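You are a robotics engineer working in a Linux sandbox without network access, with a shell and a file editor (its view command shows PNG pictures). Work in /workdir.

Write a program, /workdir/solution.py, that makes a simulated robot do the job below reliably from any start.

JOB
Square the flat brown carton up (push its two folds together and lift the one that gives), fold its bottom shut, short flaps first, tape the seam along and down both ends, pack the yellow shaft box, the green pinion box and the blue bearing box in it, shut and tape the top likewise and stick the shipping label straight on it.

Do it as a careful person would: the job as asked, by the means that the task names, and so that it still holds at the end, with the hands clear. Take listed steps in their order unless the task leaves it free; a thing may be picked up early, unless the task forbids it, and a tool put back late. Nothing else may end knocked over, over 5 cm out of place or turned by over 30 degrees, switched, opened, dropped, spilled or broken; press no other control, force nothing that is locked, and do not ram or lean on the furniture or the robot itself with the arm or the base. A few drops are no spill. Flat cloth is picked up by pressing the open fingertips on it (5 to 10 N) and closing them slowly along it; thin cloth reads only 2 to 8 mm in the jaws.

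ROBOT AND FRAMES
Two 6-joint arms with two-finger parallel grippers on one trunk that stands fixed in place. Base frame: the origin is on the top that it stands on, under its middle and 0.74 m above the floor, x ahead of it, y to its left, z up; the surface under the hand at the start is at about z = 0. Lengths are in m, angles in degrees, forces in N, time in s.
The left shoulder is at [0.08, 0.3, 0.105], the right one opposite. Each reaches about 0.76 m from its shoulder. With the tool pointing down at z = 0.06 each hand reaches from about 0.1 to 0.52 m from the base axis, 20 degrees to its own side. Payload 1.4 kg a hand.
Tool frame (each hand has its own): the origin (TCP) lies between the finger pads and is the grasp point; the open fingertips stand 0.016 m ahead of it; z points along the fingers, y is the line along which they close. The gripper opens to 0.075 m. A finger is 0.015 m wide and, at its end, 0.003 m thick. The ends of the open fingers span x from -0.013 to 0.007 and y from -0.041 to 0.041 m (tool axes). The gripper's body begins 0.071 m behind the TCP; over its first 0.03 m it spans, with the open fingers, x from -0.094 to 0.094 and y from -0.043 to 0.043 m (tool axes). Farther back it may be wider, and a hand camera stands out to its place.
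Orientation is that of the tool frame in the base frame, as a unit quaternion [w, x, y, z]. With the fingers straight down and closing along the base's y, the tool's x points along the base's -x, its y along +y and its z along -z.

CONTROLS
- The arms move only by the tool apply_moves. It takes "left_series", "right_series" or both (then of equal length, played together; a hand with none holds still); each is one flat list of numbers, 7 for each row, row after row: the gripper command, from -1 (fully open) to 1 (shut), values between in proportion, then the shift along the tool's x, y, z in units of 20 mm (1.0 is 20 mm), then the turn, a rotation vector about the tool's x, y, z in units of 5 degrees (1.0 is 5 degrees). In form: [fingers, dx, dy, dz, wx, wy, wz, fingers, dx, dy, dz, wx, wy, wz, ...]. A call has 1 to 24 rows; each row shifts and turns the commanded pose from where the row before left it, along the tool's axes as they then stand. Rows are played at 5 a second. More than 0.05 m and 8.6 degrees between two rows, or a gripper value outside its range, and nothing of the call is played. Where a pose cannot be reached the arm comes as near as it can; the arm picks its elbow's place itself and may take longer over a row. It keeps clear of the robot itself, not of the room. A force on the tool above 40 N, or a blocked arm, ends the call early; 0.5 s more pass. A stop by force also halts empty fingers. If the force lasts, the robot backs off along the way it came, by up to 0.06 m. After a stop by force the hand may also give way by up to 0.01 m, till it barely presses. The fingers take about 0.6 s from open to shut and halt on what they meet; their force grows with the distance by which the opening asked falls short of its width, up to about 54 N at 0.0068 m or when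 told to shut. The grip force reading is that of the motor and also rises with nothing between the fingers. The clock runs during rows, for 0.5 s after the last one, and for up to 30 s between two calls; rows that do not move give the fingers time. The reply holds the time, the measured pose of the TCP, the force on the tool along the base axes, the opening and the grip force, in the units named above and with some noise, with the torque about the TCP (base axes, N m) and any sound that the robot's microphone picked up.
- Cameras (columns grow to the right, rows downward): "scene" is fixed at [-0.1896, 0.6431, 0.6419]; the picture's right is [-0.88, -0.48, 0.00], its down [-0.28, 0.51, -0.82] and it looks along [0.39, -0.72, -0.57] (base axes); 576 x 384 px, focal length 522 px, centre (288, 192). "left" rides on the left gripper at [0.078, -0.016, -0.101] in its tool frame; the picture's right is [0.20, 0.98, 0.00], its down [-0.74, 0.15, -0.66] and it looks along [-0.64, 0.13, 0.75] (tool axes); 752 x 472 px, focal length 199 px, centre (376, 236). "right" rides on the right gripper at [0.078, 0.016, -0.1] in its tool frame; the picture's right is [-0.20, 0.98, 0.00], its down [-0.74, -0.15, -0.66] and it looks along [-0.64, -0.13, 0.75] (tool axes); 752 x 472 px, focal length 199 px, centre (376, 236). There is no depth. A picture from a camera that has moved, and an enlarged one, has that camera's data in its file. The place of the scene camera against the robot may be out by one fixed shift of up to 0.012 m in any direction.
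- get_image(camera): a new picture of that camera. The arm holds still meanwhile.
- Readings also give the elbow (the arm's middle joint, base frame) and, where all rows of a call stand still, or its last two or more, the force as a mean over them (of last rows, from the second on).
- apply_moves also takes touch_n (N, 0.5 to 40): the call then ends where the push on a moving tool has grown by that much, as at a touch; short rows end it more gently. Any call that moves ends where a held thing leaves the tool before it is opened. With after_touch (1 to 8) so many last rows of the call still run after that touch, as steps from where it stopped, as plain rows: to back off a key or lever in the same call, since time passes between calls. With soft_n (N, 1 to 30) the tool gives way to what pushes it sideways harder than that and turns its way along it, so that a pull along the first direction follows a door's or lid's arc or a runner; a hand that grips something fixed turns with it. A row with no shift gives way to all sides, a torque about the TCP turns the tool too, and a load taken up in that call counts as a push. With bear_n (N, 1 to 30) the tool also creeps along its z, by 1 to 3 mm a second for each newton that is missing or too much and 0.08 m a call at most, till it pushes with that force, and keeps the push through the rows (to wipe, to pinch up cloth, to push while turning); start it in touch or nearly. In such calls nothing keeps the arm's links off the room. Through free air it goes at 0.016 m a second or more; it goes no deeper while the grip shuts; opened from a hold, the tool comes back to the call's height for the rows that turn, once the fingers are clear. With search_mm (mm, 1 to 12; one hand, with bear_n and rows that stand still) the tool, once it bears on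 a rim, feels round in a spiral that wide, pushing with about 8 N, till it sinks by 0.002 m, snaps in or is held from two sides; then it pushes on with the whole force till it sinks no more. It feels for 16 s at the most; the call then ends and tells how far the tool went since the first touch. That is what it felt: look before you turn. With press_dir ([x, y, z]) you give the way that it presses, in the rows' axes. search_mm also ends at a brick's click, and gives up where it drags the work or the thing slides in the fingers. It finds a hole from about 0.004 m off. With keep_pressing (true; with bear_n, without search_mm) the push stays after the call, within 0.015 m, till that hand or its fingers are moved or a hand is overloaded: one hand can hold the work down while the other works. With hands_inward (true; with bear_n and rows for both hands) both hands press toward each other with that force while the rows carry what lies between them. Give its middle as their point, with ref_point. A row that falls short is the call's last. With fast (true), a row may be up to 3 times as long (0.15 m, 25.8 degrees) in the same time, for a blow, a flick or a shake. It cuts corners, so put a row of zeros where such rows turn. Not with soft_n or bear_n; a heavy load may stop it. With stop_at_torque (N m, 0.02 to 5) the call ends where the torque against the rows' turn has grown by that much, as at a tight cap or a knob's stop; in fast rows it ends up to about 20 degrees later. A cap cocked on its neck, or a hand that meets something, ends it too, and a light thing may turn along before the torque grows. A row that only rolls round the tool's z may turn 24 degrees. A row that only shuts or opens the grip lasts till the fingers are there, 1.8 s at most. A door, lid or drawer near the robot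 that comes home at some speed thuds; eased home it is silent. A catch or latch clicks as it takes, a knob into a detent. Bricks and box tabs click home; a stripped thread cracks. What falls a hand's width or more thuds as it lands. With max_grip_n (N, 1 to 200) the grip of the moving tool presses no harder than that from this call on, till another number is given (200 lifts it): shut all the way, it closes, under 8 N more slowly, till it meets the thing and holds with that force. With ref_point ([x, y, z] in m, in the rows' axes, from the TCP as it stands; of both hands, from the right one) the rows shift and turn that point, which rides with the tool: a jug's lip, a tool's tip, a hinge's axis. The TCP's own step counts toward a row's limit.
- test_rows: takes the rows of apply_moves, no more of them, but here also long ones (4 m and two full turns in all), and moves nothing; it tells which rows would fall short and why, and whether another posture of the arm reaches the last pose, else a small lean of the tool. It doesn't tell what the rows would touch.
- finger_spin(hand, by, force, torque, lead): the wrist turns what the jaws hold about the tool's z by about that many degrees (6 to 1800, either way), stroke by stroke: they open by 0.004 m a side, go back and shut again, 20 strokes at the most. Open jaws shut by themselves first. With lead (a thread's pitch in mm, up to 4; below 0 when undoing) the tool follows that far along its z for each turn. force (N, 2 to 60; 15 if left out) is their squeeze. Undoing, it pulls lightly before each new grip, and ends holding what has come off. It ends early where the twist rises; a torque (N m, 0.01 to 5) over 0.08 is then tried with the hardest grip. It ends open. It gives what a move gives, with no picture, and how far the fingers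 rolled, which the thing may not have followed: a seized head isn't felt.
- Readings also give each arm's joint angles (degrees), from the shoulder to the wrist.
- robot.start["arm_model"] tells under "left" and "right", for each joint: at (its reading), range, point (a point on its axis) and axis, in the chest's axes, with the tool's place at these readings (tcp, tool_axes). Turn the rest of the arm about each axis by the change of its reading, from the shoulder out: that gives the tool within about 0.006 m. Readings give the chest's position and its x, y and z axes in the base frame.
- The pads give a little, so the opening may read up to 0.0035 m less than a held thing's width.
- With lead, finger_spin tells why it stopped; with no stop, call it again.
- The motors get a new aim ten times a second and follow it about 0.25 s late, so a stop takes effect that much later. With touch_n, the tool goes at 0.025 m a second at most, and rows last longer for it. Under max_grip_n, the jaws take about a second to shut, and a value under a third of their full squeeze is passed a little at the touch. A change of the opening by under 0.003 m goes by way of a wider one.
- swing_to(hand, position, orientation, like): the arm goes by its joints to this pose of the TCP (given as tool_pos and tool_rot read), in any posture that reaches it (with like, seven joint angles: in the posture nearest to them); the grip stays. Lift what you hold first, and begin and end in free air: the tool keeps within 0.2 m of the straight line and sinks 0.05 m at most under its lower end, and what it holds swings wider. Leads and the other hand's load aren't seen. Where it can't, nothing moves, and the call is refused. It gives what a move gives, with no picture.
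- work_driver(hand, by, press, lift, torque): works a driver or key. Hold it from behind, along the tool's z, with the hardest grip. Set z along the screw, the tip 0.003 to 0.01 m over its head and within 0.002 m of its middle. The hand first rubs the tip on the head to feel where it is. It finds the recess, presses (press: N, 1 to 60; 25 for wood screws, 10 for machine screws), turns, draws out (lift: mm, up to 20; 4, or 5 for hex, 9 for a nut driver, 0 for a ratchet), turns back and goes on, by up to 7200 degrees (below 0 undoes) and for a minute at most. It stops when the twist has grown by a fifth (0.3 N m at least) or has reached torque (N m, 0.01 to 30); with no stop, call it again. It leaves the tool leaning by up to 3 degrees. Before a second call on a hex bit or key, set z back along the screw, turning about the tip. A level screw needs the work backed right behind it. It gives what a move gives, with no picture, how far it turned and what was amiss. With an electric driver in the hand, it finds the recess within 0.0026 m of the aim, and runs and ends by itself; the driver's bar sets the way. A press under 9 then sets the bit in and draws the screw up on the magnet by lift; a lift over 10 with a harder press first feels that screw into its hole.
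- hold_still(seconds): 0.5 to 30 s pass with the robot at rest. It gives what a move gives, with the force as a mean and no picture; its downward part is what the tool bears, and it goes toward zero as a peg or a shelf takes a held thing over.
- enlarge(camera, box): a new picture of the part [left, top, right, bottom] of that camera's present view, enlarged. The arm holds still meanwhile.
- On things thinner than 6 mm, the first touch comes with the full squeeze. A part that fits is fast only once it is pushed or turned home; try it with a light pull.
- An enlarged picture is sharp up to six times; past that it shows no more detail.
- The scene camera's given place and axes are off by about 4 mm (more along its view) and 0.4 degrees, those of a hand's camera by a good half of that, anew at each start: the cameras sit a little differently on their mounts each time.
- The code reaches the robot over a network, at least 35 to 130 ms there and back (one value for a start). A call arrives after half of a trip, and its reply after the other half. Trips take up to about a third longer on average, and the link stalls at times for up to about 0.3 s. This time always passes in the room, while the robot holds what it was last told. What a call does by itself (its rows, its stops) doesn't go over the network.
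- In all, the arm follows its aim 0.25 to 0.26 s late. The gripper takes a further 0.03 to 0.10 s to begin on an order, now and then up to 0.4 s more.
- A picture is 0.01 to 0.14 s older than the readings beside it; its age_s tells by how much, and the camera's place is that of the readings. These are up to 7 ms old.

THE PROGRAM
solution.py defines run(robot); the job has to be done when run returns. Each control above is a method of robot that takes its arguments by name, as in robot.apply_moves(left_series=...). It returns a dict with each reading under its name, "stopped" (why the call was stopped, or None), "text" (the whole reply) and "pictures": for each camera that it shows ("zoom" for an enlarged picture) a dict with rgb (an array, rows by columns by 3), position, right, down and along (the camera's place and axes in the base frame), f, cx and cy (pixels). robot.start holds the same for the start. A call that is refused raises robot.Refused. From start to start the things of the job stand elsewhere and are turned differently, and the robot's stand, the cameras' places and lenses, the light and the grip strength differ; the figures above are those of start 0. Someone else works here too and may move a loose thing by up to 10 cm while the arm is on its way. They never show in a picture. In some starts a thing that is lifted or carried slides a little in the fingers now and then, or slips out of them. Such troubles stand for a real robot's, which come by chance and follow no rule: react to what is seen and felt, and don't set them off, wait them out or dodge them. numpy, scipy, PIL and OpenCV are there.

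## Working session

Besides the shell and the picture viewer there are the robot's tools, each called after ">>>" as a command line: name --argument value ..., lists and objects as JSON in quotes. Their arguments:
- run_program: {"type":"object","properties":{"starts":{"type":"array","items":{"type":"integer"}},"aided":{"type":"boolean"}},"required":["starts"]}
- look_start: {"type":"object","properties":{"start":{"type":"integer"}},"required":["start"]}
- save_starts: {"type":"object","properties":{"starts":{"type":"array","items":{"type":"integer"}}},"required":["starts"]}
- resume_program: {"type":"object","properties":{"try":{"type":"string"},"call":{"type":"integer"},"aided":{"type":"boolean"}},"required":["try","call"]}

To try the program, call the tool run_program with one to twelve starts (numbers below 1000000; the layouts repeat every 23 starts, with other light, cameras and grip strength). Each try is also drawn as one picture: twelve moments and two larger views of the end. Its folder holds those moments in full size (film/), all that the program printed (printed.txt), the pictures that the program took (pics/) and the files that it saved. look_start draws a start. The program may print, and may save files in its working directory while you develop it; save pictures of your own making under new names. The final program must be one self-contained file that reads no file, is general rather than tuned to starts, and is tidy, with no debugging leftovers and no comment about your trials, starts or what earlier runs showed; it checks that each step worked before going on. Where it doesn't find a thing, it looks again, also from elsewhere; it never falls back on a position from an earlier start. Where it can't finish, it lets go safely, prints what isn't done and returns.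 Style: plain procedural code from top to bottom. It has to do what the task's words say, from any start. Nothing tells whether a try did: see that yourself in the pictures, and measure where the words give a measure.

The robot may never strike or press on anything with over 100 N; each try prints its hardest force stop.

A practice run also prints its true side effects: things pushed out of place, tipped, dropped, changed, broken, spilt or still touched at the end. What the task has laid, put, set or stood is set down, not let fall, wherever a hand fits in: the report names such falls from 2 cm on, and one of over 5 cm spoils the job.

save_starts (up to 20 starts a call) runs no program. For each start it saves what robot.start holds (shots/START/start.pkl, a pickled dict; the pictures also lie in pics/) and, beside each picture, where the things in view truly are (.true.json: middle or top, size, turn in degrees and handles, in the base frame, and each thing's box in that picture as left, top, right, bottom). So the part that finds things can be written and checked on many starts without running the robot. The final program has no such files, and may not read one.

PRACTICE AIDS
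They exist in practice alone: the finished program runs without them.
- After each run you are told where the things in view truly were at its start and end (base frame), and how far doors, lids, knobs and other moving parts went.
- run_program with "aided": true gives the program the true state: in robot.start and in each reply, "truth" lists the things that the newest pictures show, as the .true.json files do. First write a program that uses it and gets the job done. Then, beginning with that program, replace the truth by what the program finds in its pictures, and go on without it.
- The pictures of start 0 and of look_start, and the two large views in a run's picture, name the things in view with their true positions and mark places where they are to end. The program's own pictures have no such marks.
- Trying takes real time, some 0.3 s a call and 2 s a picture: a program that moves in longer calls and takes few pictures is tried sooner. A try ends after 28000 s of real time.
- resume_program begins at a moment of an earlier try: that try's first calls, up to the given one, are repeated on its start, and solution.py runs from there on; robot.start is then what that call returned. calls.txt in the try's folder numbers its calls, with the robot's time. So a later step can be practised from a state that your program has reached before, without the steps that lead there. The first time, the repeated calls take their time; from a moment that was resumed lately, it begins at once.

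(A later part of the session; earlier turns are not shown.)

```bash
cd /workdir; wc -l src/*; cat mk.sh
```

```text
    40 src/aid.py
    90 src/calibrate.py
   204 src/carton.py
   126 src/dbg.py
    28 src/dbgtail.py
   132 src/fit.py
   181 src/kin.py
    98 src/label.py
    73 src/main.py
   419 src/motion.py
    92 src/pictures.py
    63 src/room.py
   298 src/see.py
   130 src/shapes.py
   304 src/steps.py
   242 src/tape.py
  2520 total
#!/bin/bash
# usage: mk.sh exp.py [run call] -> solution.py = lib + debug + experiment (+ state saved at that call)
cd /workdir
cat $(cat parts.txt) src/dbg.py "$1" src/dbgtail.py > solution.py
if [ -n "$2" ]; then python3 - "$2" "$3" >> solution.py <<'P'
import sys,glob,pickle,base64,zlib
s=pickle.load(open(sorted(glob.glob(f'runs/{sys.argv[1]}*/snaps.pkl'))[-1],'rb'))[int(sys.argv[2])]
print('SAVED =',repr(base64.b64encode(zlib.compress(s)).decode()))
P
fi
python3 -c "import ast;ast.parse(open('/workdir/solution.py').read())"
date +%T
```

```bash
cd /workdir; cat src/*steps*.py
```

```text
# ---------------------------------------------------------------- the small boxes

def box_holds(name, tilts):
    """The tool's poses from above, in a box's frame, that take it across its width, and the cost of each."""
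    length, _, height = BOXES[name]
    reach = (length - 0.053) / 2 if length > 0.07 else 0.014
    turn, tilt, along = grid(range(0, 360, 180 if length > 0.07 else 90), tilts, np.linspace(-reach, reach, 5) if len(tilts) > 1 else 0)
    level = np.maximum(0.005 + np.abs(tilt) / 9000, height - 0.024) - height / 2
    return placing(np.outer(along, X) + np.outer(level, Z), pointing(turn, tilt, 0)), np.abs(tilt) / 150 + 8 * (along / length) ** 2


def box_balls(name, held):
    length, width, height = BOXES[name]
    ends = np.array([length - height, 0, 0]) / 2
    rows = [string_of(-ends + y * Y, ends + y * Y, 0.55 * height, 3) for y in ((height - width) / 2, (width - height) / 2)]
    return carried(held, np.vstack(rows))


def choose_hold(name, places, tilts):
    """How to hold a box, and at which of some places it can then be set down."""
    hand, (holds, cost) = STATE["packer"], box_holds(name, tilts)
    starts, ends = PLACE[name] @ holds, np.array(places)[:, None] @ holds
    cost = cost + awkwardness(hand, np.stack([starts, shifted(starts, 0.04 * Z)], 1), GRIP[hand], [carton_at()] * 2, but=("carton", name))
    cost = cost + awkwardness(hand, ends.reshape(-1, 1, 4, 4), BOXES[name][1], [carton_at()], but=("carton", name)).reshape(len(places), -1)
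    for k in np.argsort(cost.min(0)):
        print("   pick", name, k, cost[:, k].min().round(2)) if cost[:, k].min() < 6 else 0  # DBG
        if cost[:, k].min() < 6 and allowed(hand, [raised(hand, starts[k], 0.06), starts[k]]):
            return holds[k], places[cost[:, k].argmin()]
    raise NoRoom(f"the hand can't get at the {name}")


def pick_box(name, places, tilts):
    """Take a box so that it can be set down at one of the places. Returns that place and the tool's pose on the box."""
    hand, (length, width, _) = STATE["packer"], BOXES[name]
    GRIP[hand] = min(0.075, width + 0.024)
    for _ in range(4):
        held, place = choose_hold(name, places, tilts)
        planned = PLACE[name] @ held
        travel(hand, raised(hand, planned, 0.06))
        if still_there(name, hand):
            break
    else:
        raise Trouble(f"the {name} can't be made out")
    alike = PLACE[name] @ pose(R=rot(Z, range(0, 360, 180 if length > 0.07 else 90)))
    hold = min(alike @ held, key=lambda T: gap(T, planned)[1])
    go(hand, [shifted(hold, 0.035 * Z), hold], 0.08)
    jaws(hand, 0.0, max_grip_n=30)
    if abs(opening(hand) - width) > 0.008:
        raise Slipped(f"the {name} is not in the fingers")
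    carrying(hand, box_balls(name, inv(held)))
    STATE["picked"] = name, hold @ inv(held), held
    del WORLD[name]
    go(hand, raised(hand, hold, 0.06))
    return place, held


def lost(name, hand):
    """Open the hand that has missed or lost a thing, and find that again."""
    below = tool(hand)[:3, 3] * (1, 1, 0)
    carrying(hand)
    set_aim(hand, tool(hand))
    jaws(hand, 0.075)
    if AIM[hand][2, 3] < 0.07:
        go(hand, raised(hand, AIM[hand], 0.06))
    search(name, hand, below)


def set_box_down(name, place, held, over=0.05, slide=np.zeros(3)):
    """Come straight down from a height, slide the last bit and let go."""
    hand, end = STATE["packer"], place @ held
    way = [raised(hand, shifted(end, -slide), height) for height in np.linspace(over, 0.012, 1 + int(over / 0.03))]
    travel(hand, way[0])
    if over > HEIGHT:
        carton_stayed()
    if go(hand, way[1:], 0.1) and tool(hand)[2, 3] > end[2, 3] + 0.02:
        go(hand, way[0])
        raise Trouble(f"the {name} met something on its way down")
    sh("low", [hand])  # DBG
    go(hand, shifted(end, -0.002 * Z), 0.04)
    jaws(hand, BOXES[name][1] + 0.01)
    carrying(hand)
    put(name, place)
    go(hand, way[::-1])


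def move_box(name, places, tilts, *descent):
    """Carry a box to one of the places."""
    hand = STATE["packer"]
    for _ in range(4):
        try:
            set_box_down(name, *pick_box(name, places, tilts), *descent)
            print("   set", name, PLACE[name][:3, 3].round(3), {k: v for k, v in truth().get(name, {}).items() if k in ("centre", "yaw", "tilt")})  # DBG
            return
        except Slipped:
            lost(name, hand)
    raise Trouble(f"the {name} could not be moved")


# For each box: its place along and across the carton, the fingers' tilt, and how far it slides along the floor.
PACKING = ((0.035, 0.046, 13, 0.018), (0.085, -0.03, 34, 0.03), (0.018, -0.03, 13, 0.0))


def outline(T, size):
    x, y = grid(np.linspace(-0.5, 0.5, 7) * size[0], np.linspace(-0.5, 0.5, 3) * size[1])
    return carried(T, np.column_stack([x, y, 0 * x, 0 * x]))


def set_aside(name):
    """Move a box to a free spot in front of the packing arm."""
    side, size = SIDE[STATE["packer"]], BOXES[name]
    xs, yaws = ((0.255,), (0, 180)) if size[0] > 0.07 else ((0.215, 0.287, 0.36), (0, 90, 180, 270))
    spots = [flat_pose(x, side * y, yaw, size[2] / 2) for x, y, yaw in zip(*grid(xs, (0.23, 0.308, 0.345, 0.38), yaws))]
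    spots = [T for T in spots if (inv(STATE["edge"]) @ T)[0, 3] < -0.022]
    room = np.array([min(0.014, off_blocks(outline(T, size), things(name))) + 0.1 * side * T[1, 3] for T in spots])
    move_box(name, [T for T, r in zip(spots, room) if r > room.max() - 0.002], np.linspace(-30, 30, 9))


def floor_frame():
    return seam_frame() @ pose((CARD - HEIGHT) * Z)


def is_packed(name):
    return np.all(np.abs(at(inv(floor_frame()), PLACE[name][:3, 3]))[:2] < (LENGTH / 2, WIDTH / 2))


def look_inside():
    """Make sure that each box shows in the carton."""
    hand, floor = STATE["packer"], floor_frame()
    picture = look(hand, at(floor, 0.36 * Z), floor[:3, 3])
    inside = sampled(picture, at(floor, np.stack(np.meshgrid(np.arange(-0.115, 0.115, 0.002), np.arange(-0.08, 0.08, 0.002), 0.025), -1)[:, :, 0]))
    for name, (length, width, _) in BOXES.items():
        share = np.count_nonzero(inside["colours"] & LOOKS[name][1][0][1]) * 0.002 ** 2 / (length * width)
        print("   inside", name, round(share, 2))  # DBG
        if share < 0.1:
            search(name, hand, floor[:3, 3])
            if not is_packed(name):
                STATE["packed"].remove(name)
                raise Trouble(f"the {name} is not in the carton")
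            del WORLD[name]


def pack():
    """The long box goes along one wall and the two small ones along the other; the hand leans off the wall."""
    side = -SIDE[STATE["packer"]]
    bring(level_pose(SEAM_HEADING))
    for name, (x, y, tilt, slide) in zip(BOXES, PACKING):
        if name in STATE["packed"]:
            continue
        floor = floor_frame()
        place = floor @ pose((x, side * y, BOXES[name][2] / 2 + 0.004), rot(X, 10 * side * np.sign(y)))
        how = place @ pose(R=rot(Z, range(0, 360, 180 if BOXES[name][0] > 0.07 else 90))), [tilt], 0.21, slide * floor[:3, 0]
        try:
            move_box(name, *how)
        except NoRoom:
            set_aside(name)
            move_box(name, *how)
        STATE["packed"].add(name)
        del WORLD[name]
    look_inside()


# ---------------------------------------------------------------- squaring the carton up

def lying_frame():
    """On the table under the wall that the carton lies on, x toward the fold that rises."""
    x, y, _ = carton_at()[1][0][:3, 3]
    return flat_pose(x, y, bearing(CARTON["K"][:3, 0]))


def slide_flat(start, goal, spots, blocks_at=None):
    """Slide a flat thing to another pose under two fingertips. For each hand there are some spots on it to choose from."""
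    path = np.array([blend(start, goal, s) for s in (0, 0, 0.25, 0.5, 0.75, 1, 1)])
    options, extra = {}, {}
    for hand in SIDE:
        k, toward, tilt, roll = grid(range(len(spots[hand])), np.arange(0, 360, 20), (10, 20, 30, 40), (-90, -45, 0, 45, 90))
        on_it = path @ placing(spots[hand][k], pointing(toward, tilt, roll))[:, None]
        options[hand] = shifted(on_it, np.outer((0.03, 0, 0, 0, 0, 0, 0.03), Z))
        extra[hand], GRIP[hand] = tilt / 200 - np.linalg.norm(spots[hand][k], axis=1), 0.0
    tracks = best_pair(options, 0.0, blocks_at and [blocks_at(T) for T in path], extra, ("carton", LEAFLET) if blocks_at else ("carton",))
    for hand in SIDE:
        travel(hand, tracks[hand][0])
    carton_stayed()
    for hand in SIDE:
        tracks[hand] = shifted(tracks[hand], feel(hand, tracks[hand][1], -Z))
    ways = {hand: unit(track[-1, :3, 3] - track[0, :3, 3]) for hand, track in tracks.items()}
    move({hand: [pressing(hand, T, (at(T, TIP), -6 * Z + 3 * ways[hand] * (k > 0))) for k, T in enumerate(track[1:-1])]
          for hand, track in tracks.items()}, 0.06)
    sh("dragged")  # DBG
    move({hand: track[-2:] for hand, track in tracks.items()})


def short_of_feeder():
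    """How far back the flat carton has to lie, so that the hand at its far fold stays clear of the label's feeder."""
    hand, along = STATE["pusher"], lying_pose()[:3, 0]
    T = placing(at(lying_pose(), (LENGTH / 2 + WIDTH + 0.017) * X) + 0.007 * Z, pointing(bearing(-along), 25, 90 * SIDE[hand]))
    gripper = np.vstack([finger_balls(0), palm_balls(hand)])
    return max(np.arange(0, 0.11, 0.015), key=lambda back: min(0.025, off_blocks(carried(shifted(T, -back * along), gripper), WORLD[LABEL])))


def draw_to_middle():
    """Slide the flat carton to where both hands reach its folds."""
    pusher, goal = STATE["pusher"], lying_pose() @ pose((0.005 - short_of_feeder()) * X, rot(X, 90))
    spots = {pusher: np.column_stack(grid((0.11, 0.15, 0.19), (-0.03, 0.03), 0.013)),
             OTHER[pusher]: np.column_stack(grid((-0.09, -0.06), (-0.03, 0.03), 0.013))}
    for _ in range(5):
        C, before = lying_frame(), CARTON["K"]
        if gap(C, goal)[0] < 0.02 and gap(C, goal)[1] < 4:
            return
        slide_flat(C, goal, spots)
        set_carton(K=goal @ inv(C) @ before)
        see_carton((blend(before, CARTON["K"], 0.6), 2))
    raise Trouble("the flat carton does not slide")


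def sheared(corner):
    """The lying carton's pose at another corner angle."""
    return CARTON["K"] @ carton_walls(CARTON["corner"])[1][0] @ inv(carton_walls(corner)[1][0])


def set_on_fold(hand, T, along):
    """The flat carton only gives when the fingers' edge pushes on its upper layer. Returns the shift of T that gets it there."""
    down = feel(hand, shifted(T, 0.012 * along), -Z, 0.006, 0.024) + 0.006 * Z
    wanted = at(tool(hand), TIP)[2] + 0.0076
    for _ in range(4):
        shift = down + feel(hand, shifted(T, down), -along, 0.012, 0.04)
        go(hand, pressing(hand, shifted(T, shift), (at(T, TIP) + shift, -5 * along)), 0.06)
        miss = wanted - at(tool(hand), TIP)[2]
        print(f"   edge {10.1 - 1000 * miss:.1f}")  # DBG
        if abs(miss) < 0.0012:
            break
        down = down + 0.8 * miss * Z
    return shift


def push_folds_together(seconds):
    """Stop one fold with a hand, push the other one up and over, and hold the corners bent past square for a while.

    A carton that lies short of the work place is slid there on the way."""
    pusher, stopper = STATE["pusher"], OTHER[STATE["pusher"]]
    C, corner = lying_frame(), CARTON["corner"]
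    along, flat = C[:3, 0], corner < 15
    angles = np.array([2, 5, 10, 20, 32, 45, 60, 75, 90, 105, 118, 130])
    angles = angles if flat else np.array([corner - 10, corner - 5, *angles[angles > corner]])
    radius = WIDTH + (0.002 if flat else -0.008)
    folds = at(C, np.column_stack([LENGTH / 2 + radius * cos(angles), 0 * angles, CARD + radius * sin(angles)]))
    ways = unit(at(C, (-LENGTH / 2, 0, 0)) - folds)
    pushes = np.interp(angles, *(((2, 5, 10, 60, 90, 135), (5, 7, 10, 10, 7, 5)) if flat else ((corner, 135), (0, 5))))[:, None] * ways
    slide = flat * short_of_feeder() * along
    folds[-4:] += slide
    askew, tilt, lean, roll = grid((-10, 0, 10), np.arange(-10, 31, 5), np.arange(-30, 31, 10), (-90, 90))
    axes = rot(along, lean) @ pointing(bearing(-along) + askew, tilt, roll)
    options = placing((folds + 0.003 * along)[:, None], axes, TIP - 0.003 * Z)
    extra = [((tilt - np.interp(a, (10, 75), (25, 0))) / (6 + a / 4)) ** 2 + (lean / (10 + a)) ** 2 + (askew / 30) ** 2 for a in angles]
    track = options[range(len(angles)), best_track(pusher, shifted(options, 0.01 * (Z + along)), 0.0, extra)]
    stops = placing(at(C, (-0.133, 0, 0.002)), pointing(bearing(along) + np.array([5, 13]) * SIDE[stopper], [22, 46], 90 * SIDE[stopper]))

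    approach({stopper: [shifted(stops[0], 0.04 * Z - 0.01 * along)], pusher: [shifted(track[0], 0.012 * along + 0.04 * flat * Z)]})
    carton_stayed()
    stops = shifted(stops, feel(stopper, stops[0], -Z) - 0.004 * Z + np.outer((0, 1), slide))
    go(stopper, stops[0])
    if flat:
        track = shifted(track, set_on_fold(pusher, track[0], along))
    else:
        track[2:] = shifted(track[2:], -0.012 * along)
    pressed = np.array([pressing(pusher, T, (at(T, TIP), push)) for T, push in zip(track, pushes)])
    sh("in")  # DBG
    for k, T in enumerate(pressed[:-4]):
        go(pusher, T, 0.06)
        sh("up", [pusher])  # DBG
        if lag(pusher) @ along > 0.065:
            go(pusher, [*pressed[k::-1], shifted(track[0], 0.012 * along)], 0.06)
            raise Trouble("the flat carton does not give")
    # Fingers that are pushed along the table wedge against it, so they are raised for this.
    clear = [pressing(stopper, T, (at(T, TIP), 4 * flat * along)) for T in shifted(stops, 0.009 * Z)]
    move({pusher: pressed[[-5, -4, -4]], stopper: [*clear, stops[1]]}, 0.07)
    sh("90")  # DBG
    go(pusher, pressed[-3:], 0.1)
    pause(seconds)
    sh("136")  # DBG
    go(pusher, shifted(tool(pusher), np.outer((0, 0.04, 0.11), along) + np.outer((0, 0.04, 0.08), Z)), 0.06)
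    nudge(stopper, 0.05 * Z - 0.04 * along)
    others = [(sheared(angle), angle) for angle in (2, 50)]
    set_carton(K=shifted(sheared(85), slide - 0.01 * along), corner=85)
    see_carton(*others)
    sh("rest", [])  # DBG


def lying_pose():
    return pose(WORK, rot(Z, 90 * SIDE[STATE["pusher"]])) @ pose(0.03 * X, rot(X, -90))


def square_up():
    """The card springs back, but less each time that it is bent."""
    for _ in range(8):
        if CARTON["corner"] > 86:
            return
        if CARTON["corner"] < 15:
            draw_to_middle()
        elif gap(on_table(lying_pose()), sheared(90))[0] > 0.04 or gap(lying_pose(), CARTON["K"])[1] > 10:
            bring(lying_pose())
        push_folds_together(np.clip(0.6 * (84 - CARTON["corner"]), 0.5, 7))
    raise Trouble("the carton does not stay square")
```

```bash
cd /workdir; cat src/motion.py src/main.py src/room.py
```

```text
# ---------------------------------------------------------------- moving

STATE = {}
AIM, TOLD, GRIP = {}, {}, {}        # for each hand: the pose wanted, the pose told to the motors, the opening
LOAD, WEIGHT = {}, {}               # for each hand: balls that fill what it holds, and its weight
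HOME, EYE = {}, {}                  # for each hand: its pose as read at the start, and its camera's pose on it
WORLD = {}                          # for each thing: the blocks to keep clear of
STIFFNESS = np.array([80.0, 80.0, 80.0, 10.0, 10.0, 10.0])     # of the joints, N m per radian


class Slipped(Trouble):
    """A held thing left the fingers."""


class NoRoom(Trouble):
    """No posture of the arm will do."""


def note(reply):
    STATE["reply"], STATE["still"] = reply, False
    return reply


def pause(seconds):
    note(STATE["robot"].hold_still(seconds=seconds))
    STATE["still"] = True


def reading(hand, reply):
    w, x, y, z = reply[hand + "_tool_rot"]
    return pose(reply[hand + "_tool_pos"], Rotation.from_quat([x, y, z, w]).as_matrix())


def tool(hand):
    return as_true(hand, reading(hand, STATE["reply"]))


def opening(hand):
    return STATE["reply"][hand + "_width"]


def force(hand):
    reply = STATE["reply"]
    return np.array(reply.get(hand + "_mean force", reply[hand + "_ft_force"]))


def lag(hand, point=TIP):
    """How far a point of the tool is from where it was told to be."""
    return at(tool(hand), point) - at(AIM[hand], point)


def carrying(hand, balls=np.zeros((0, 4)), weight=0.0):
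    LOAD[hand], WEIGHT[hand] = balls, weight


def connect(robot):
    STATE["robot"] = robot
    note(robot.start)
    for hand in SIDE:
        carrying(hand)
        set_aim(hand, tool(hand))
        GRIP[hand], HOME[hand] = 0.075, reading(hand, robot.start)
        if hand not in robot.start["pictures"]: continue  # DBG
        EYE[hand] = inv(HOME[hand]) @ given_pose(robot.start["pictures"][hand])


def placing(point, R, local=TIP):
    """The tool pose with axes R that brings a point of the tool to a place."""
    return pose(point - R @ np.asarray(local, float), R)


def reachable(hand, T):
    """The pose itself, or the one that the joints' limits allow in its stead."""
    q, margin = inverse(hand, T)
    if margin >= 0.5:
        return T
    print("clipped", hand, T[:3, 3].round(3), q.round(0), round(margin, 1))  # DBG
    if margin < -15:
        raise Trouble(f"the {hand} arm does not reach")
    low, high = joint_limits(hand)
    low[2] = 24
    return forward(hand, np.clip(q, low + 0.6, high - 0.6))[0]


def pressing(hand, T, *loads):
    """The command that makes the soft arm stand at T while it exerts forces, each given with its point."""
    q = inverse(hand, T)[0]
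    _, (shoulder, elbow, wrist, centre) = forward(hand, q)
    across = heading(q[0] + 90)
    axes = np.array([Z, across, across, across, unit(np.cross(centre - wrist, across)), -T[:3, 2]])
    points = np.array([arm_base(hand), shoulder, elbow, wrist, centre, centre])
    torque = sum(np.cross(axes, point - points) @ push for point, push in loads)
    low, high = joint_limits(hand)
    return forward(hand, np.clip(q + np.degrees(torque / STIFFNESS), low + 1, high - 1))[0]


def with_load(hand, T, sign=1):
    """The command that makes up for the weight of what the hand holds (or, with -1, the outcome of a command)."""
    return pressing(hand, T, (at(T, LOAD[hand][:, :3].mean(0)), sign * WEIGHT[hand] * Z)) if WEIGHT[hand] else T


def command(hand, T):
    return as_read(hand, with_load(hand, T))


def set_aim(hand, T):
    AIM[hand], TOLD[hand] = T, command(hand, T)


def aim_after_stop(hand, path, why):
    """Where the hand is now told to be, after a call was ended early."""
    number, here = re.search(r"row (\d+)", why), tool(hand)
    k = min(int(number.group(1)) if number else len(path), len(path) - 1)
    along = [blend(path[i - 1], path[i], s) for i in range(max(1, k - 2), k + 1) for s in np.linspace(0, 1, 21)]
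    if "out of reach" in why:
        return here if min(gap(T, here)[0] for T in along[-21:]) < 0.015 else along[-11]
    nearest = min(along, key=lambda T: np.hypot(*(np.array(gap(T, here)) * (1, 0.001))))
    if "row's line" in why:
        return nearest
    # Told to stay where it was, a loaded hand has sunk since then, unless it rests on something.
    sunk = [blend(here, with_load(hand, here), s) for s in np.linspace(0, 1, 11)]
    return with_load(hand, min(sunk, key=lambda T: min(gap(T, U)[0] for U in along[::4])), -1)


def row(hand, before, after):
    step = inv(before) @ after
    return [float(v) for v in (1 - GRIP[hand] / 0.0375, *(step[:3, 3] / 0.02), *(np.degrees(rotvec(step[:3, :3])) / 5))]


def play(tracks, **options):
    """Play equally long lists of poses, one pose a row. Returns why it stopped early, or None."""
    if any(WEIGHT[hand] for hand in tracks):
        options["fast"] = True      # In plain rows, an arm that sags under the gun may count as blocked.
    count = len(next(iter(tracks.values())))
    size = int(np.ceil(count / np.ceil(count / 24)))
    for first in range(0, count, size):
        series, paths = {}, {}
        for hand, poses in tracks.items():
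            paths[hand] = [AIM[hand]] + [reachable(hand, T) for T in poses[first:first + size]]
            rows = []
            for T in paths[hand][1:]:
                T = command(hand, T)
                stride = np.max(np.array(gap(TOLD[hand], T)) / (0.049, 8.5)) / (3 if options.get("fast") else 1)
                T = blend(TOLD[hand], T, 1 / stride) if stride > 1 else T
                rows += row(hand, TOLD[hand], T)
                TOLD[hand] = T
            series[hand + "_series"], AIM[hand] = rows, paths[hand][-1]
        reply = note(STATE["robot"].apply_moves(**series, **options))
        why = reply["stopped"] or "".join(re.findall(r"out of reach.*", reply["text"])[:1])
        for hand in SIDE:
            if why and (hand in paths or "now the measured one" in why):
                set_aim(hand, aim_after_stop(hand, paths.get(hand, [AIM[hand]] * 2), why))
        if why:
            if "as was asked" not in why: print("   stop:", why)  # DBG
            if "left the tool" in why:
                raise Slipped("it slipped out of the fingers")
            return why
    return None


def move(goals, speed=0.15, turn=35.0, **options):
    """Take one or both hands along straight lines through their poses, in step with each other."""
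    goals = {hand: np.reshape(poses, (-1, 4, 4)) for hand, poses in goals.items()}
    tracks = {hand: [AIM[hand]] for hand in goals}
    for k in range(len(next(iter(goals.values())))):
        gaps = np.array([gap(tracks[hand][-1], goals[hand][k]) for hand in goals])
        rows = max(1, int(np.ceil(5 * np.max(gaps / (speed, turn)) - 0.01)))
        for hand in goals:
            begin = tracks[hand][-1]
            tracks[hand] += [blend(begin, goals[hand][k], (i + 1) / rows) for i in range(rows)]
    return play({hand: poses[1:] for hand, poses in tracks.items()}, **options)


def go(hand, goals, speed=0.15, turn=35.0, **options):
    return move({hand: goals}, speed, turn, **options)


def nudge(hand, shift, speed=0.15, **options):
    return go(hand, shifted(AIM[hand], shift), speed, **options)


def feel(hand, T, way, before=0.012, beyond=0.018):
    """Bring the hand along a way on to what it should just touch at T; returns the shift at which it did."""
    go(hand, shifted(T, -before * way))
    depths = [-1.0]
    for _ in range(6):
        stopped = go(hand, shifted(T, beyond * way), 0.025, touch_n=5)
        depths.append((at(tool(hand), TIP) - at(T, TIP)) @ way)
        if not stopped or depths[-1] - depths[-2] < 0.002:
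            break
    print("   touch", np.round(depths[1:], 4), bool(stopped))  # DBG
    return depths[-1] * way


def jaws(hand, width, **options):
    GRIP[hand] = width
    play({hand: [AIM[hand]]}, **options)
    return opening(hand)


# ---------------------------------------------------------------- finding a way through free air

JOINT_WEIGHT = np.array([1.0, 1.0, 1.0, 0.8, 0.8, 0.6])


def gripper_balls(hand):
    return np.vstack([finger_balls(max(GRIP[hand], opening(hand))), palm_balls(hand), LOAD[hand]])


def body_now(hand):
    return arm_balls(hand, inverse(hand, tool(hand))[0], gripper_balls(hand))


def things(*but):
    return [b for name, blocks in WORLD.items() if name not in but for b in blocks]


def off_itself(hand, balls):
    """The gripper's distance from its own upper arm and foot, and the whole arm's from the mast."""
    return np.minimum.reduce([off_balls(balls[..., :-18, :], balls[..., -7:, :]), off_balls(balls[..., :-14, :], foot_balls(hand)),
                              off_blocks(balls[..., :-14, :], [foot_plate(hand)]) + 0.008, off_balls(balls, MAST)]) - 0.01


def joint_line(a, b, step):
    return np.linspace(a, b, 2 + int(np.linalg.norm((b - a) * JOINT_WEIGHT) / step))


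def plan(hand, target, berth, wanted=0.025):
    """Joint angles that lead to a target and keep clear of everything, as far as the two ends themselves do."""
    gripper, blocks, other = gripper_balls(hand), things(), body_now(OTHER[hand]) + (0, 0, 0, berth)
    ends = np.array([inverse(hand, AIM[hand])[0], target])

    def room(q):
        balls = arm_balls(hand, q, gripper)
        return np.stack([off_blocks(balls[:, :-3], blocks), off_table(balls), off_balls(balls, other), off_itself(hand, balls)], -1)

    def free(q):
        away = np.linalg.norm((q[:, None] - ends) * JOINT_WEIGHT, axis=-1)
        needed = np.minimum(wanted, np.min(at_ends - 0.004 + 0.0007 * away[..., None], 1))
        back, margin = inverse(hand, forward(hand, q)[0])
        return np.all(room(q) >= needed, -1) & (np.abs(back - q).max(-1) < 1) & (margin > np.minimum(1, away.min(1) - 3))

    at_ends = room(ends)
    random, (low, high) = np.random.default_rng(0), joint_limits(hand)
    for count, spread in ((0, 0), (100, 15), (200, 30), (400, 55)):
        samples = ends[0] + random.random((count, 1)) * (ends[1] - ends[0]) + random.normal(0, spread, (count, 6))
        lifted = [inverse(hand, shifted(T, d))[0] for T in forward(hand, ends)[0] for d in (0.05 * Z, 0.12 * Z, -0.05 * T[:3, 2])]
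        samples = np.clip(np.vstack([samples, lifted]), low + 3, high - 3)
        nodes = np.vstack([ends, samples[free(samples)]])
        cost = np.linalg.norm((nodes[:, None] - nodes) * JOINT_WEIGHT, axis=-1) + 8
        tried = set()
        for _ in range(30 + 2 * count):
            before = dijkstra(cost, indices=1, return_predecessors=True)[1]
            if before[0] < 0:
                break
            path = [0]
            while path[-1] != 1:
                path.append(before[path[-1]])
            for a, b in zip(path, path[1:]):
                if (a, b) not in tried and not free(joint_line(nodes[a], nodes[b], 3.0)).all():
                    cost[a, b] = cost[b, a] = 0
                    break
                tried.add((a, b))
            else:
                return nodes[path]
    if wanted > 0.01:
        return plan(hand, target, berth / 2, 0.008)
    raise Trouble(f"the {hand} arm finds no free way")


def allowed(hand, poses):
    """Whether the robot would take the hand through some poses; it keeps a wide berth round the arm's foot."""
    there = forward(hand, np.linspace(*inverse(hand, [AIM[hand], poses[0]])[0], 10))[0]
    told = [TOLD[hand]] + [as_read(hand, T) for T in (*there[1:], *poses[1:])]
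    rows = [v for A, B in zip(told, told[1:]) for v in row(hand, A, B)]
    return not re.search(r"row (9|\d\d)", STATE["robot"].test_rows(**{hand + "_series": rows})["text"])


def settle(hand):
    """In free air a light hand is where it was told to be; if it seems not to be, the reckoning has strayed."""
    distance, angle = gap(tool(hand), AIM[hand])
    if distance < 0.011 and angle < 2.4:
        return False
    print(f"   settle {hand} {distance:.3f} {angle:.1f}")  # DBG
    set_aim(hand, tool(hand))
    return True


def travel(hand, goal):
    """Move a hand through free air to a pose or to joint angles; gently if it holds something."""
    target = inverse(hand, reachable(hand, goal))[0] if np.shape(goal) == (4, 4) else np.asarray(goal, float)
    loaded = len(LOAD[hand]) > 0
    stride = (0.026, 5.5) if WEIGHT[hand] else (0.04, 7.6) if loaded else (0.06, 13.0)
    strayed = False
    for berth in (0.0, 0.02, 0.05):
        strayed = settle(hand) or strayed
        corners = plan(hand, target, berth)
        poses = []
        for a, b in zip(corners, corners[1:]):
            fine = forward(hand, np.linspace(a, b, 11))[0]
            steps = np.array([gap(A, B) for A, B in zip(fine, fine[1:])]) / stride
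            rows = int(np.ceil(max(10 * steps.max(), np.abs(b - a).max() / 14, 0.1)))
            poses += list(forward(hand, np.linspace(a, b, rows + 1)[1:])[0])
        if not play({hand: poses}, fast=not loaded):
            if strayed and settle(hand):
                go(hand, poses[-1])
            return
        strayed = True
    raise Trouble(f"the {hand} arm met something on its way")


def raised(hand, T, height):
    """A pose so much higher, with the fingers leaning outward as far as the reach asks for."""
    across = heading(bearing(T[:3, 3] - arm_base(hand)) - 90)
    lean, yaw = grid(np.arange(0, 61, 2), np.arange(-40, 41, 5))
    options = pose(T[:3, 3] + height * Z, rot(across, lean) @ rot(Z, yaw) @ T[:3, :3])
    return options[np.argmax(np.minimum(inverse(hand, options)[1], 7) - (lean + 3 * np.abs(yaw)) / 100)]


def mirrored(hand, q):
    """A posture of the left arm, or its like for the right one."""
    return np.multiply(q, (SIDE[hand], 1, 1, 1, SIDE[hand], SIDE[hand]))


def rest_pose(hand):
    """High beside the work place, with the camera looking at it."""
    return mirrored(hand, (20, -25, 75, 80, -50, -100))


def draw_back():
    """Take the empty hands off whatever they may press on."""
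    for hand in SIDE:
        if not len(LOAD[hand]) and off_blocks(body_now(hand)[:-14], things() + [block(pose(), (3, 3, 0))]) < 0.02:
            set_aim(hand, tool(hand))
            go(hand, raised(hand, AIM[hand] @ pose(-0.025 * Z), 0.02), 0.08)


# ---------------------------------------------------------------- choosing how to hold the hand

def touching(point, R, push, width):
    """The tool poses with axes R at which the fingers, coming along push, just touch at a point."""
    balls = finger_balls(width)[:8]
    way = np.einsum("...ji,...j->...i", R, np.broadcast_to(push, R.shape[:-1]))
    ahead = np.max(way @ balls[:, :3].T + balls[:, 3], -1) - way @ TIP
    return placing(point - ahead[..., None] * push, R)


def awkwardness(hand, options, width, blocks=None, others=None, but=("carton",)):
    """For each option (a row of poses) how near it comes to joint limits and to things.

    For each pose there may be blocks that only the fingers are to touch, and the other arm's balls."""
    gripper = np.vstack([finger_balls(width), palm_balls(hand)])
    may_touch = np.maximum(0, 0.028 - 0.25 * (TIP[2] - gripper[:, 2]))
    q, margin = inverse(hand, options)
    margin = np.minimum.reduce([margin, 82 - np.abs(q[..., 4]), 170 - q[..., 2]])
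    margin = np.where(np.abs(np.diff(q, axis=1)).max((1, 2), initial=0) > 75, -90, margin.min(1))
    cost = 100 - margin
    best = np.argsort(-margin)[:600]
    best = best[margin[best] > 0]
    room = np.ones(len(best))
    for k in range(options.shape[1] if len(best) else 0):
        balls = arm_balls(hand, q[best, k], gripper)
        itself = off_itself(hand, balls)
        room = np.minimum.reduce([room, np.where(itself < 0.002, -1, itself), off_blocks(balls[:, :-3], things(*but)) - 0.002])
        balls[:, :len(gripper), 3] -= may_touch
        room = np.minimum.reduce([room, off_blocks(balls[:, :-3], blocks[k] if blocks else []), off_table(balls)])
        if others is not None:
            room = np.minimum(room, off_balls(balls, others[k]))
    cost[best] = np.exp(-margin[best] / 9) + np.exp(-np.maximum(room, -0.03) / 0.009)
    STATE["why"] = margin, dict(zip(best, room))  # DBG
    return cost


def best_option(hand, options, width, blocks=None, others=None, extra=0.0, but=("carton",)):
    cost = awkwardness(hand, options, width, blocks, others, but) + extra
    k = np.argmin(cost)
    print(f"   option {hand} {k} cost {cost[k]:.2f} margin {STATE['why'][0][k]:.0f} room {STATE['why'][1].get(k, 0):.3f}")  # DBG
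    if cost[k] > 6:
        raise NoRoom(f"the {hand} hand has no room")
    return options[k]


def best_track(hand, options, width, extra):
    """For each waypoint which of its optional poses to take, so that the joints move little in between."""
    cost = extra + np.array([awkwardness(hand, poses[:, None], width) for poses in options])
    q = inverse(hand, options)[0]
    total, before = cost[0], []
    for k in range(1, len(options)):
        steps = total[:, None] + np.sum(((q[k - 1, :, None, 3:] - q[k, None, :, 3:]) / 70) ** 2, -1)
        before.append(np.argmin(steps, 0))
        total = np.min(steps, 0) + cost[k]
    picks = [np.argmin(total)]
    for links in reversed(before):
        picks.insert(0, links[picks[0]])
    print(f"   track {hand}", np.array(picks), cost[range(len(picks)), picks].round(1))  # DBG
    if cost[range(len(picks)), picks].max() > 6:
        raise NoRoom(f"the {hand} hand has no room")
    return picks


def best_pair(options, width, blocks, extra, but=("carton",)):
    """One option for each hand, so that the two also keep clear of each other."""
    costs, picks, bodies = {}, {}, {}
    for hand in SIDE:
        cost = awkwardness(hand, options[hand], width, blocks, but=but) + extra[hand]
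        order = np.argsort(cost)[:400]
        picks[hand] = np.concatenate([order[:12], order[12:60:4], order[60::16]])
        costs[hand] = cost[picks[hand]]
        gripper = np.vstack([finger_balls(width)[::2], palm_balls(hand)])
        bodies[hand] = arm_balls(hand, inverse(hand, options[hand][picks[hand]])[0], gripper)[..., :-10, :]
    room = np.array([off_balls(body, bodies["right"]).min(-1) for body in bodies["left"]])
    total = costs["left"][:, None] + costs["right"] + np.exp(-np.maximum(room - 0.008, -0.03) / 0.009)
    i, j = np.unravel_index(np.argmin(total), total.shape)
    print(f"   pair {picks['left'][i]} {picks['right'][j]} cost {costs['left'][i]:.2f} {costs['right'][j]:.2f} room {room[i, j]:.3f}")  # DBG
    if total[i, j] > 8:
        raise NoRoom("the hands have no room")
    return {"left": options["left"][picks["left"][i]], "right": options["right"][picks["right"][j]]}


# ---------------------------------------------------------------- the job

def stand_bottom_up():
    if abs(CARTON["K"][2, 1]) > 0.9:
        square_up()
    turn_over(lying_pose(), lying_pose() @ pose(-0.03 * X, rot(X, -90)))


def stand_upright():
    """End over end, in two goes; askew in between if the hands have to pass the leaflet."""
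    taped = STATE.setdefault("taped", taping_pose())
    R = STATE.setdefault("bottom up", level_pose(0)[:3, :3])
    on_end = pose(WORK + 0.042 * X, rot(Z, -14 * (LEAFLET in PLACE)) @ rot(Y, 90) @ R)
    turn_over(taped, on_end, pose(WORK, rot(Z, SEAM_HEADING) @ rot(Y, 180) @ R))


def let_go():
    """Take the hands off the work and put down what they hold."""
    draw_back()
    if "gun rest" in STATE:
        with_gun(STATE["gun hand"])
    if len(LOAD[STATE["packer"]]):
        set_box_down(*STATE["picked"])
    for hand in SIDE:
        travel(hand, rest_pose(hand))


STEPS = [("find the things", survey),
         ("make room", make_room),
         ("square the carton up", square_up),
         ("stand it bottom up", stand_bottom_up),
         ("fold the bottom shut", fold_shut),
         ("tape the bottom", tape_seam),
         ("stand it upright", stand_upright),
         ("pack the boxes", pack),
         ("fold the top shut", fold_shut),
         ("tape the top", tape_seam),
         ("stick the label on", stick_label),
         ("put things back", put_things_back)]


def attempt(what, step):
    """Do a step; when it goes wrong, let go, look again and begin it anew. Tells whether it got done."""
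    troubles = Trouble, STATE["robot"].Refused
    for tried in range(4):
        try:
            if tried and step is not survey:
                see_carton()
            step()
            return True
        except troubles as trouble:
            print(f"Could not {what}: {trouble}.")
            import traceback; print("      at", *[f"{f.name}:{f.lineno}" for f in traceback.extract_tb(trouble.__traceback__)][1:])  # DBG
            mark("trouble")  # DBG
            if tried >= STATE.get("patience", 9): return False  # DBG
        try:
            let_go()
        except troubles as trouble:
            print(f"Could not let go: {trouble}.")
    return False


def run(robot):
    connect(robot)
    STATE.update(packer=HOLDER, packed=set())
    for k, (what, step) in enumerate(STEPS):
        if not attempt(what, step):
            print("Not done:", ", ".join(what for what, _ in STEPS[k:]))
            return
        mark(what)  # DBG
    print("Done.")


# ---------------------------------------------------------------- making room, and putting things back

def move_leaflet(goal):
    """Slide it by the two ends of its foot plate."""
    spots = {hand: np.column_stack(grid((-0.02, 0.02, 0.06), side * (LEAFLET_FOOT[1] / 2 - 0.022), 0.002)) for hand, side in SIDE.items()}
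    for _ in range(4):
        before = PLACE[LEAFLET]
        if gap(before, goal)[0] < 0.02 and gap(before, goal)[1] < 6:
            return
        slide_flat(before, goal, spots, leaflet_blocks)
        put_leaflet(goal)
        see_leaflet(overview() + [take("scene")], [blend(before, goal, s) for s in np.linspace(0, 1, 5)])
    raise Trouble("the leaflet does not slide")


def gun_lying(x, y, yaw):
    """The gun's pose on the table, given by the place where it is held."""
    return flat_pose(x, y, yaw, GUN_LEVEL) @ pose(-GUN_HOLD[:3, 3] * (1, 1, 0))


def pass_gun(giver, goal):
    """Get the gun to a place on the other hand's side, by way of a spot that both hands reach."""
    if SIDE[giver] * (PLACE[GUN] @ GUN_HOLD)[1, 3] > 0.1:
        spots = np.array([gun_lying(*place) for place in zip(*grid(np.arange(0.22, 0.39, 0.02), np.arange(-0.08, 0.09, 0.02), range(120, 241, 10)))])
        cost = np.exp(-off_blocks(np.array([carried(G, GUN_BALLS) for G in spots]), things(GUN)) / 0.02)
        for hand in SIDE:
            ways = np.array([[T, *gun_lifted(hand, T)] for T in spots @ GUN_HOLD])
            lifted = arm_balls(hand, inverse(hand, ways[:, -1])[0], carried(inv(GUN_HOLD), GUN_BALLS))
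            room = np.minimum(off_blocks(lifted, things(GUN)), off_itself(hand, lifted))
            cost += awkwardness(hand, ways, 0.06, but=[GUN]) + np.exp(-room / 0.02)
        print("   hand over", (spots[cost.argmin()] @ GUN_HOLD)[:2, 3], round(bearing(spots[cost.argmin()][:3, 0])), cost.min().round(2))  # DBG
        STATE["gun rest"] = spots[cost.argmin()]
        with_gun(giver)
        travel(giver, rest_pose(giver))
    if gap(PLACE[GUN], goal)[0] > 0.05:
        STATE["gun rest"] = goal
        with_gun(OTHER[giver])


def make_room():
    """Clear the work place, and lay the gun where the hand that tapes can take it."""
    for name in BOXES:
        if np.min(SIDE[STATE["packer"]] * outline(PLACE[name], BOXES[name])[:, 1]) < 0.27:
            set_aside(name)
    if LEAFLET in PLACE:
        move_leaflet(STATE["edge"] @ pose((-0.135, min(STATE["homes"][LEAFLET][1, 3], -0.15), 0)))
    if nearer_hand(STATE["homes"][GUN][:3, 3]) != TAPER:
        pass_gun(HOLDER, gun_lying(0.48, 0.34, -90))


def put_things_back():
    """Undo what was done to make room; the carton has to give way for that."""
    gun_passed = nearer_hand(STATE["gun home"][:3, 3]) != TAPER
    if gun_passed or LEAFLET in PLACE:
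        bring(shifted(level_pose(75), (-0.03, 0.2, 0)))
    if gun_passed:
        pass_gun(TAPER, STATE["gun home"])
    if LEAFLET in PLACE:
        see_leaflet(overview() + [take("scene")], [PLACE[LEAFLET]])
        move_leaflet(STATE["homes"][LEAFLET])
    let_go()
```

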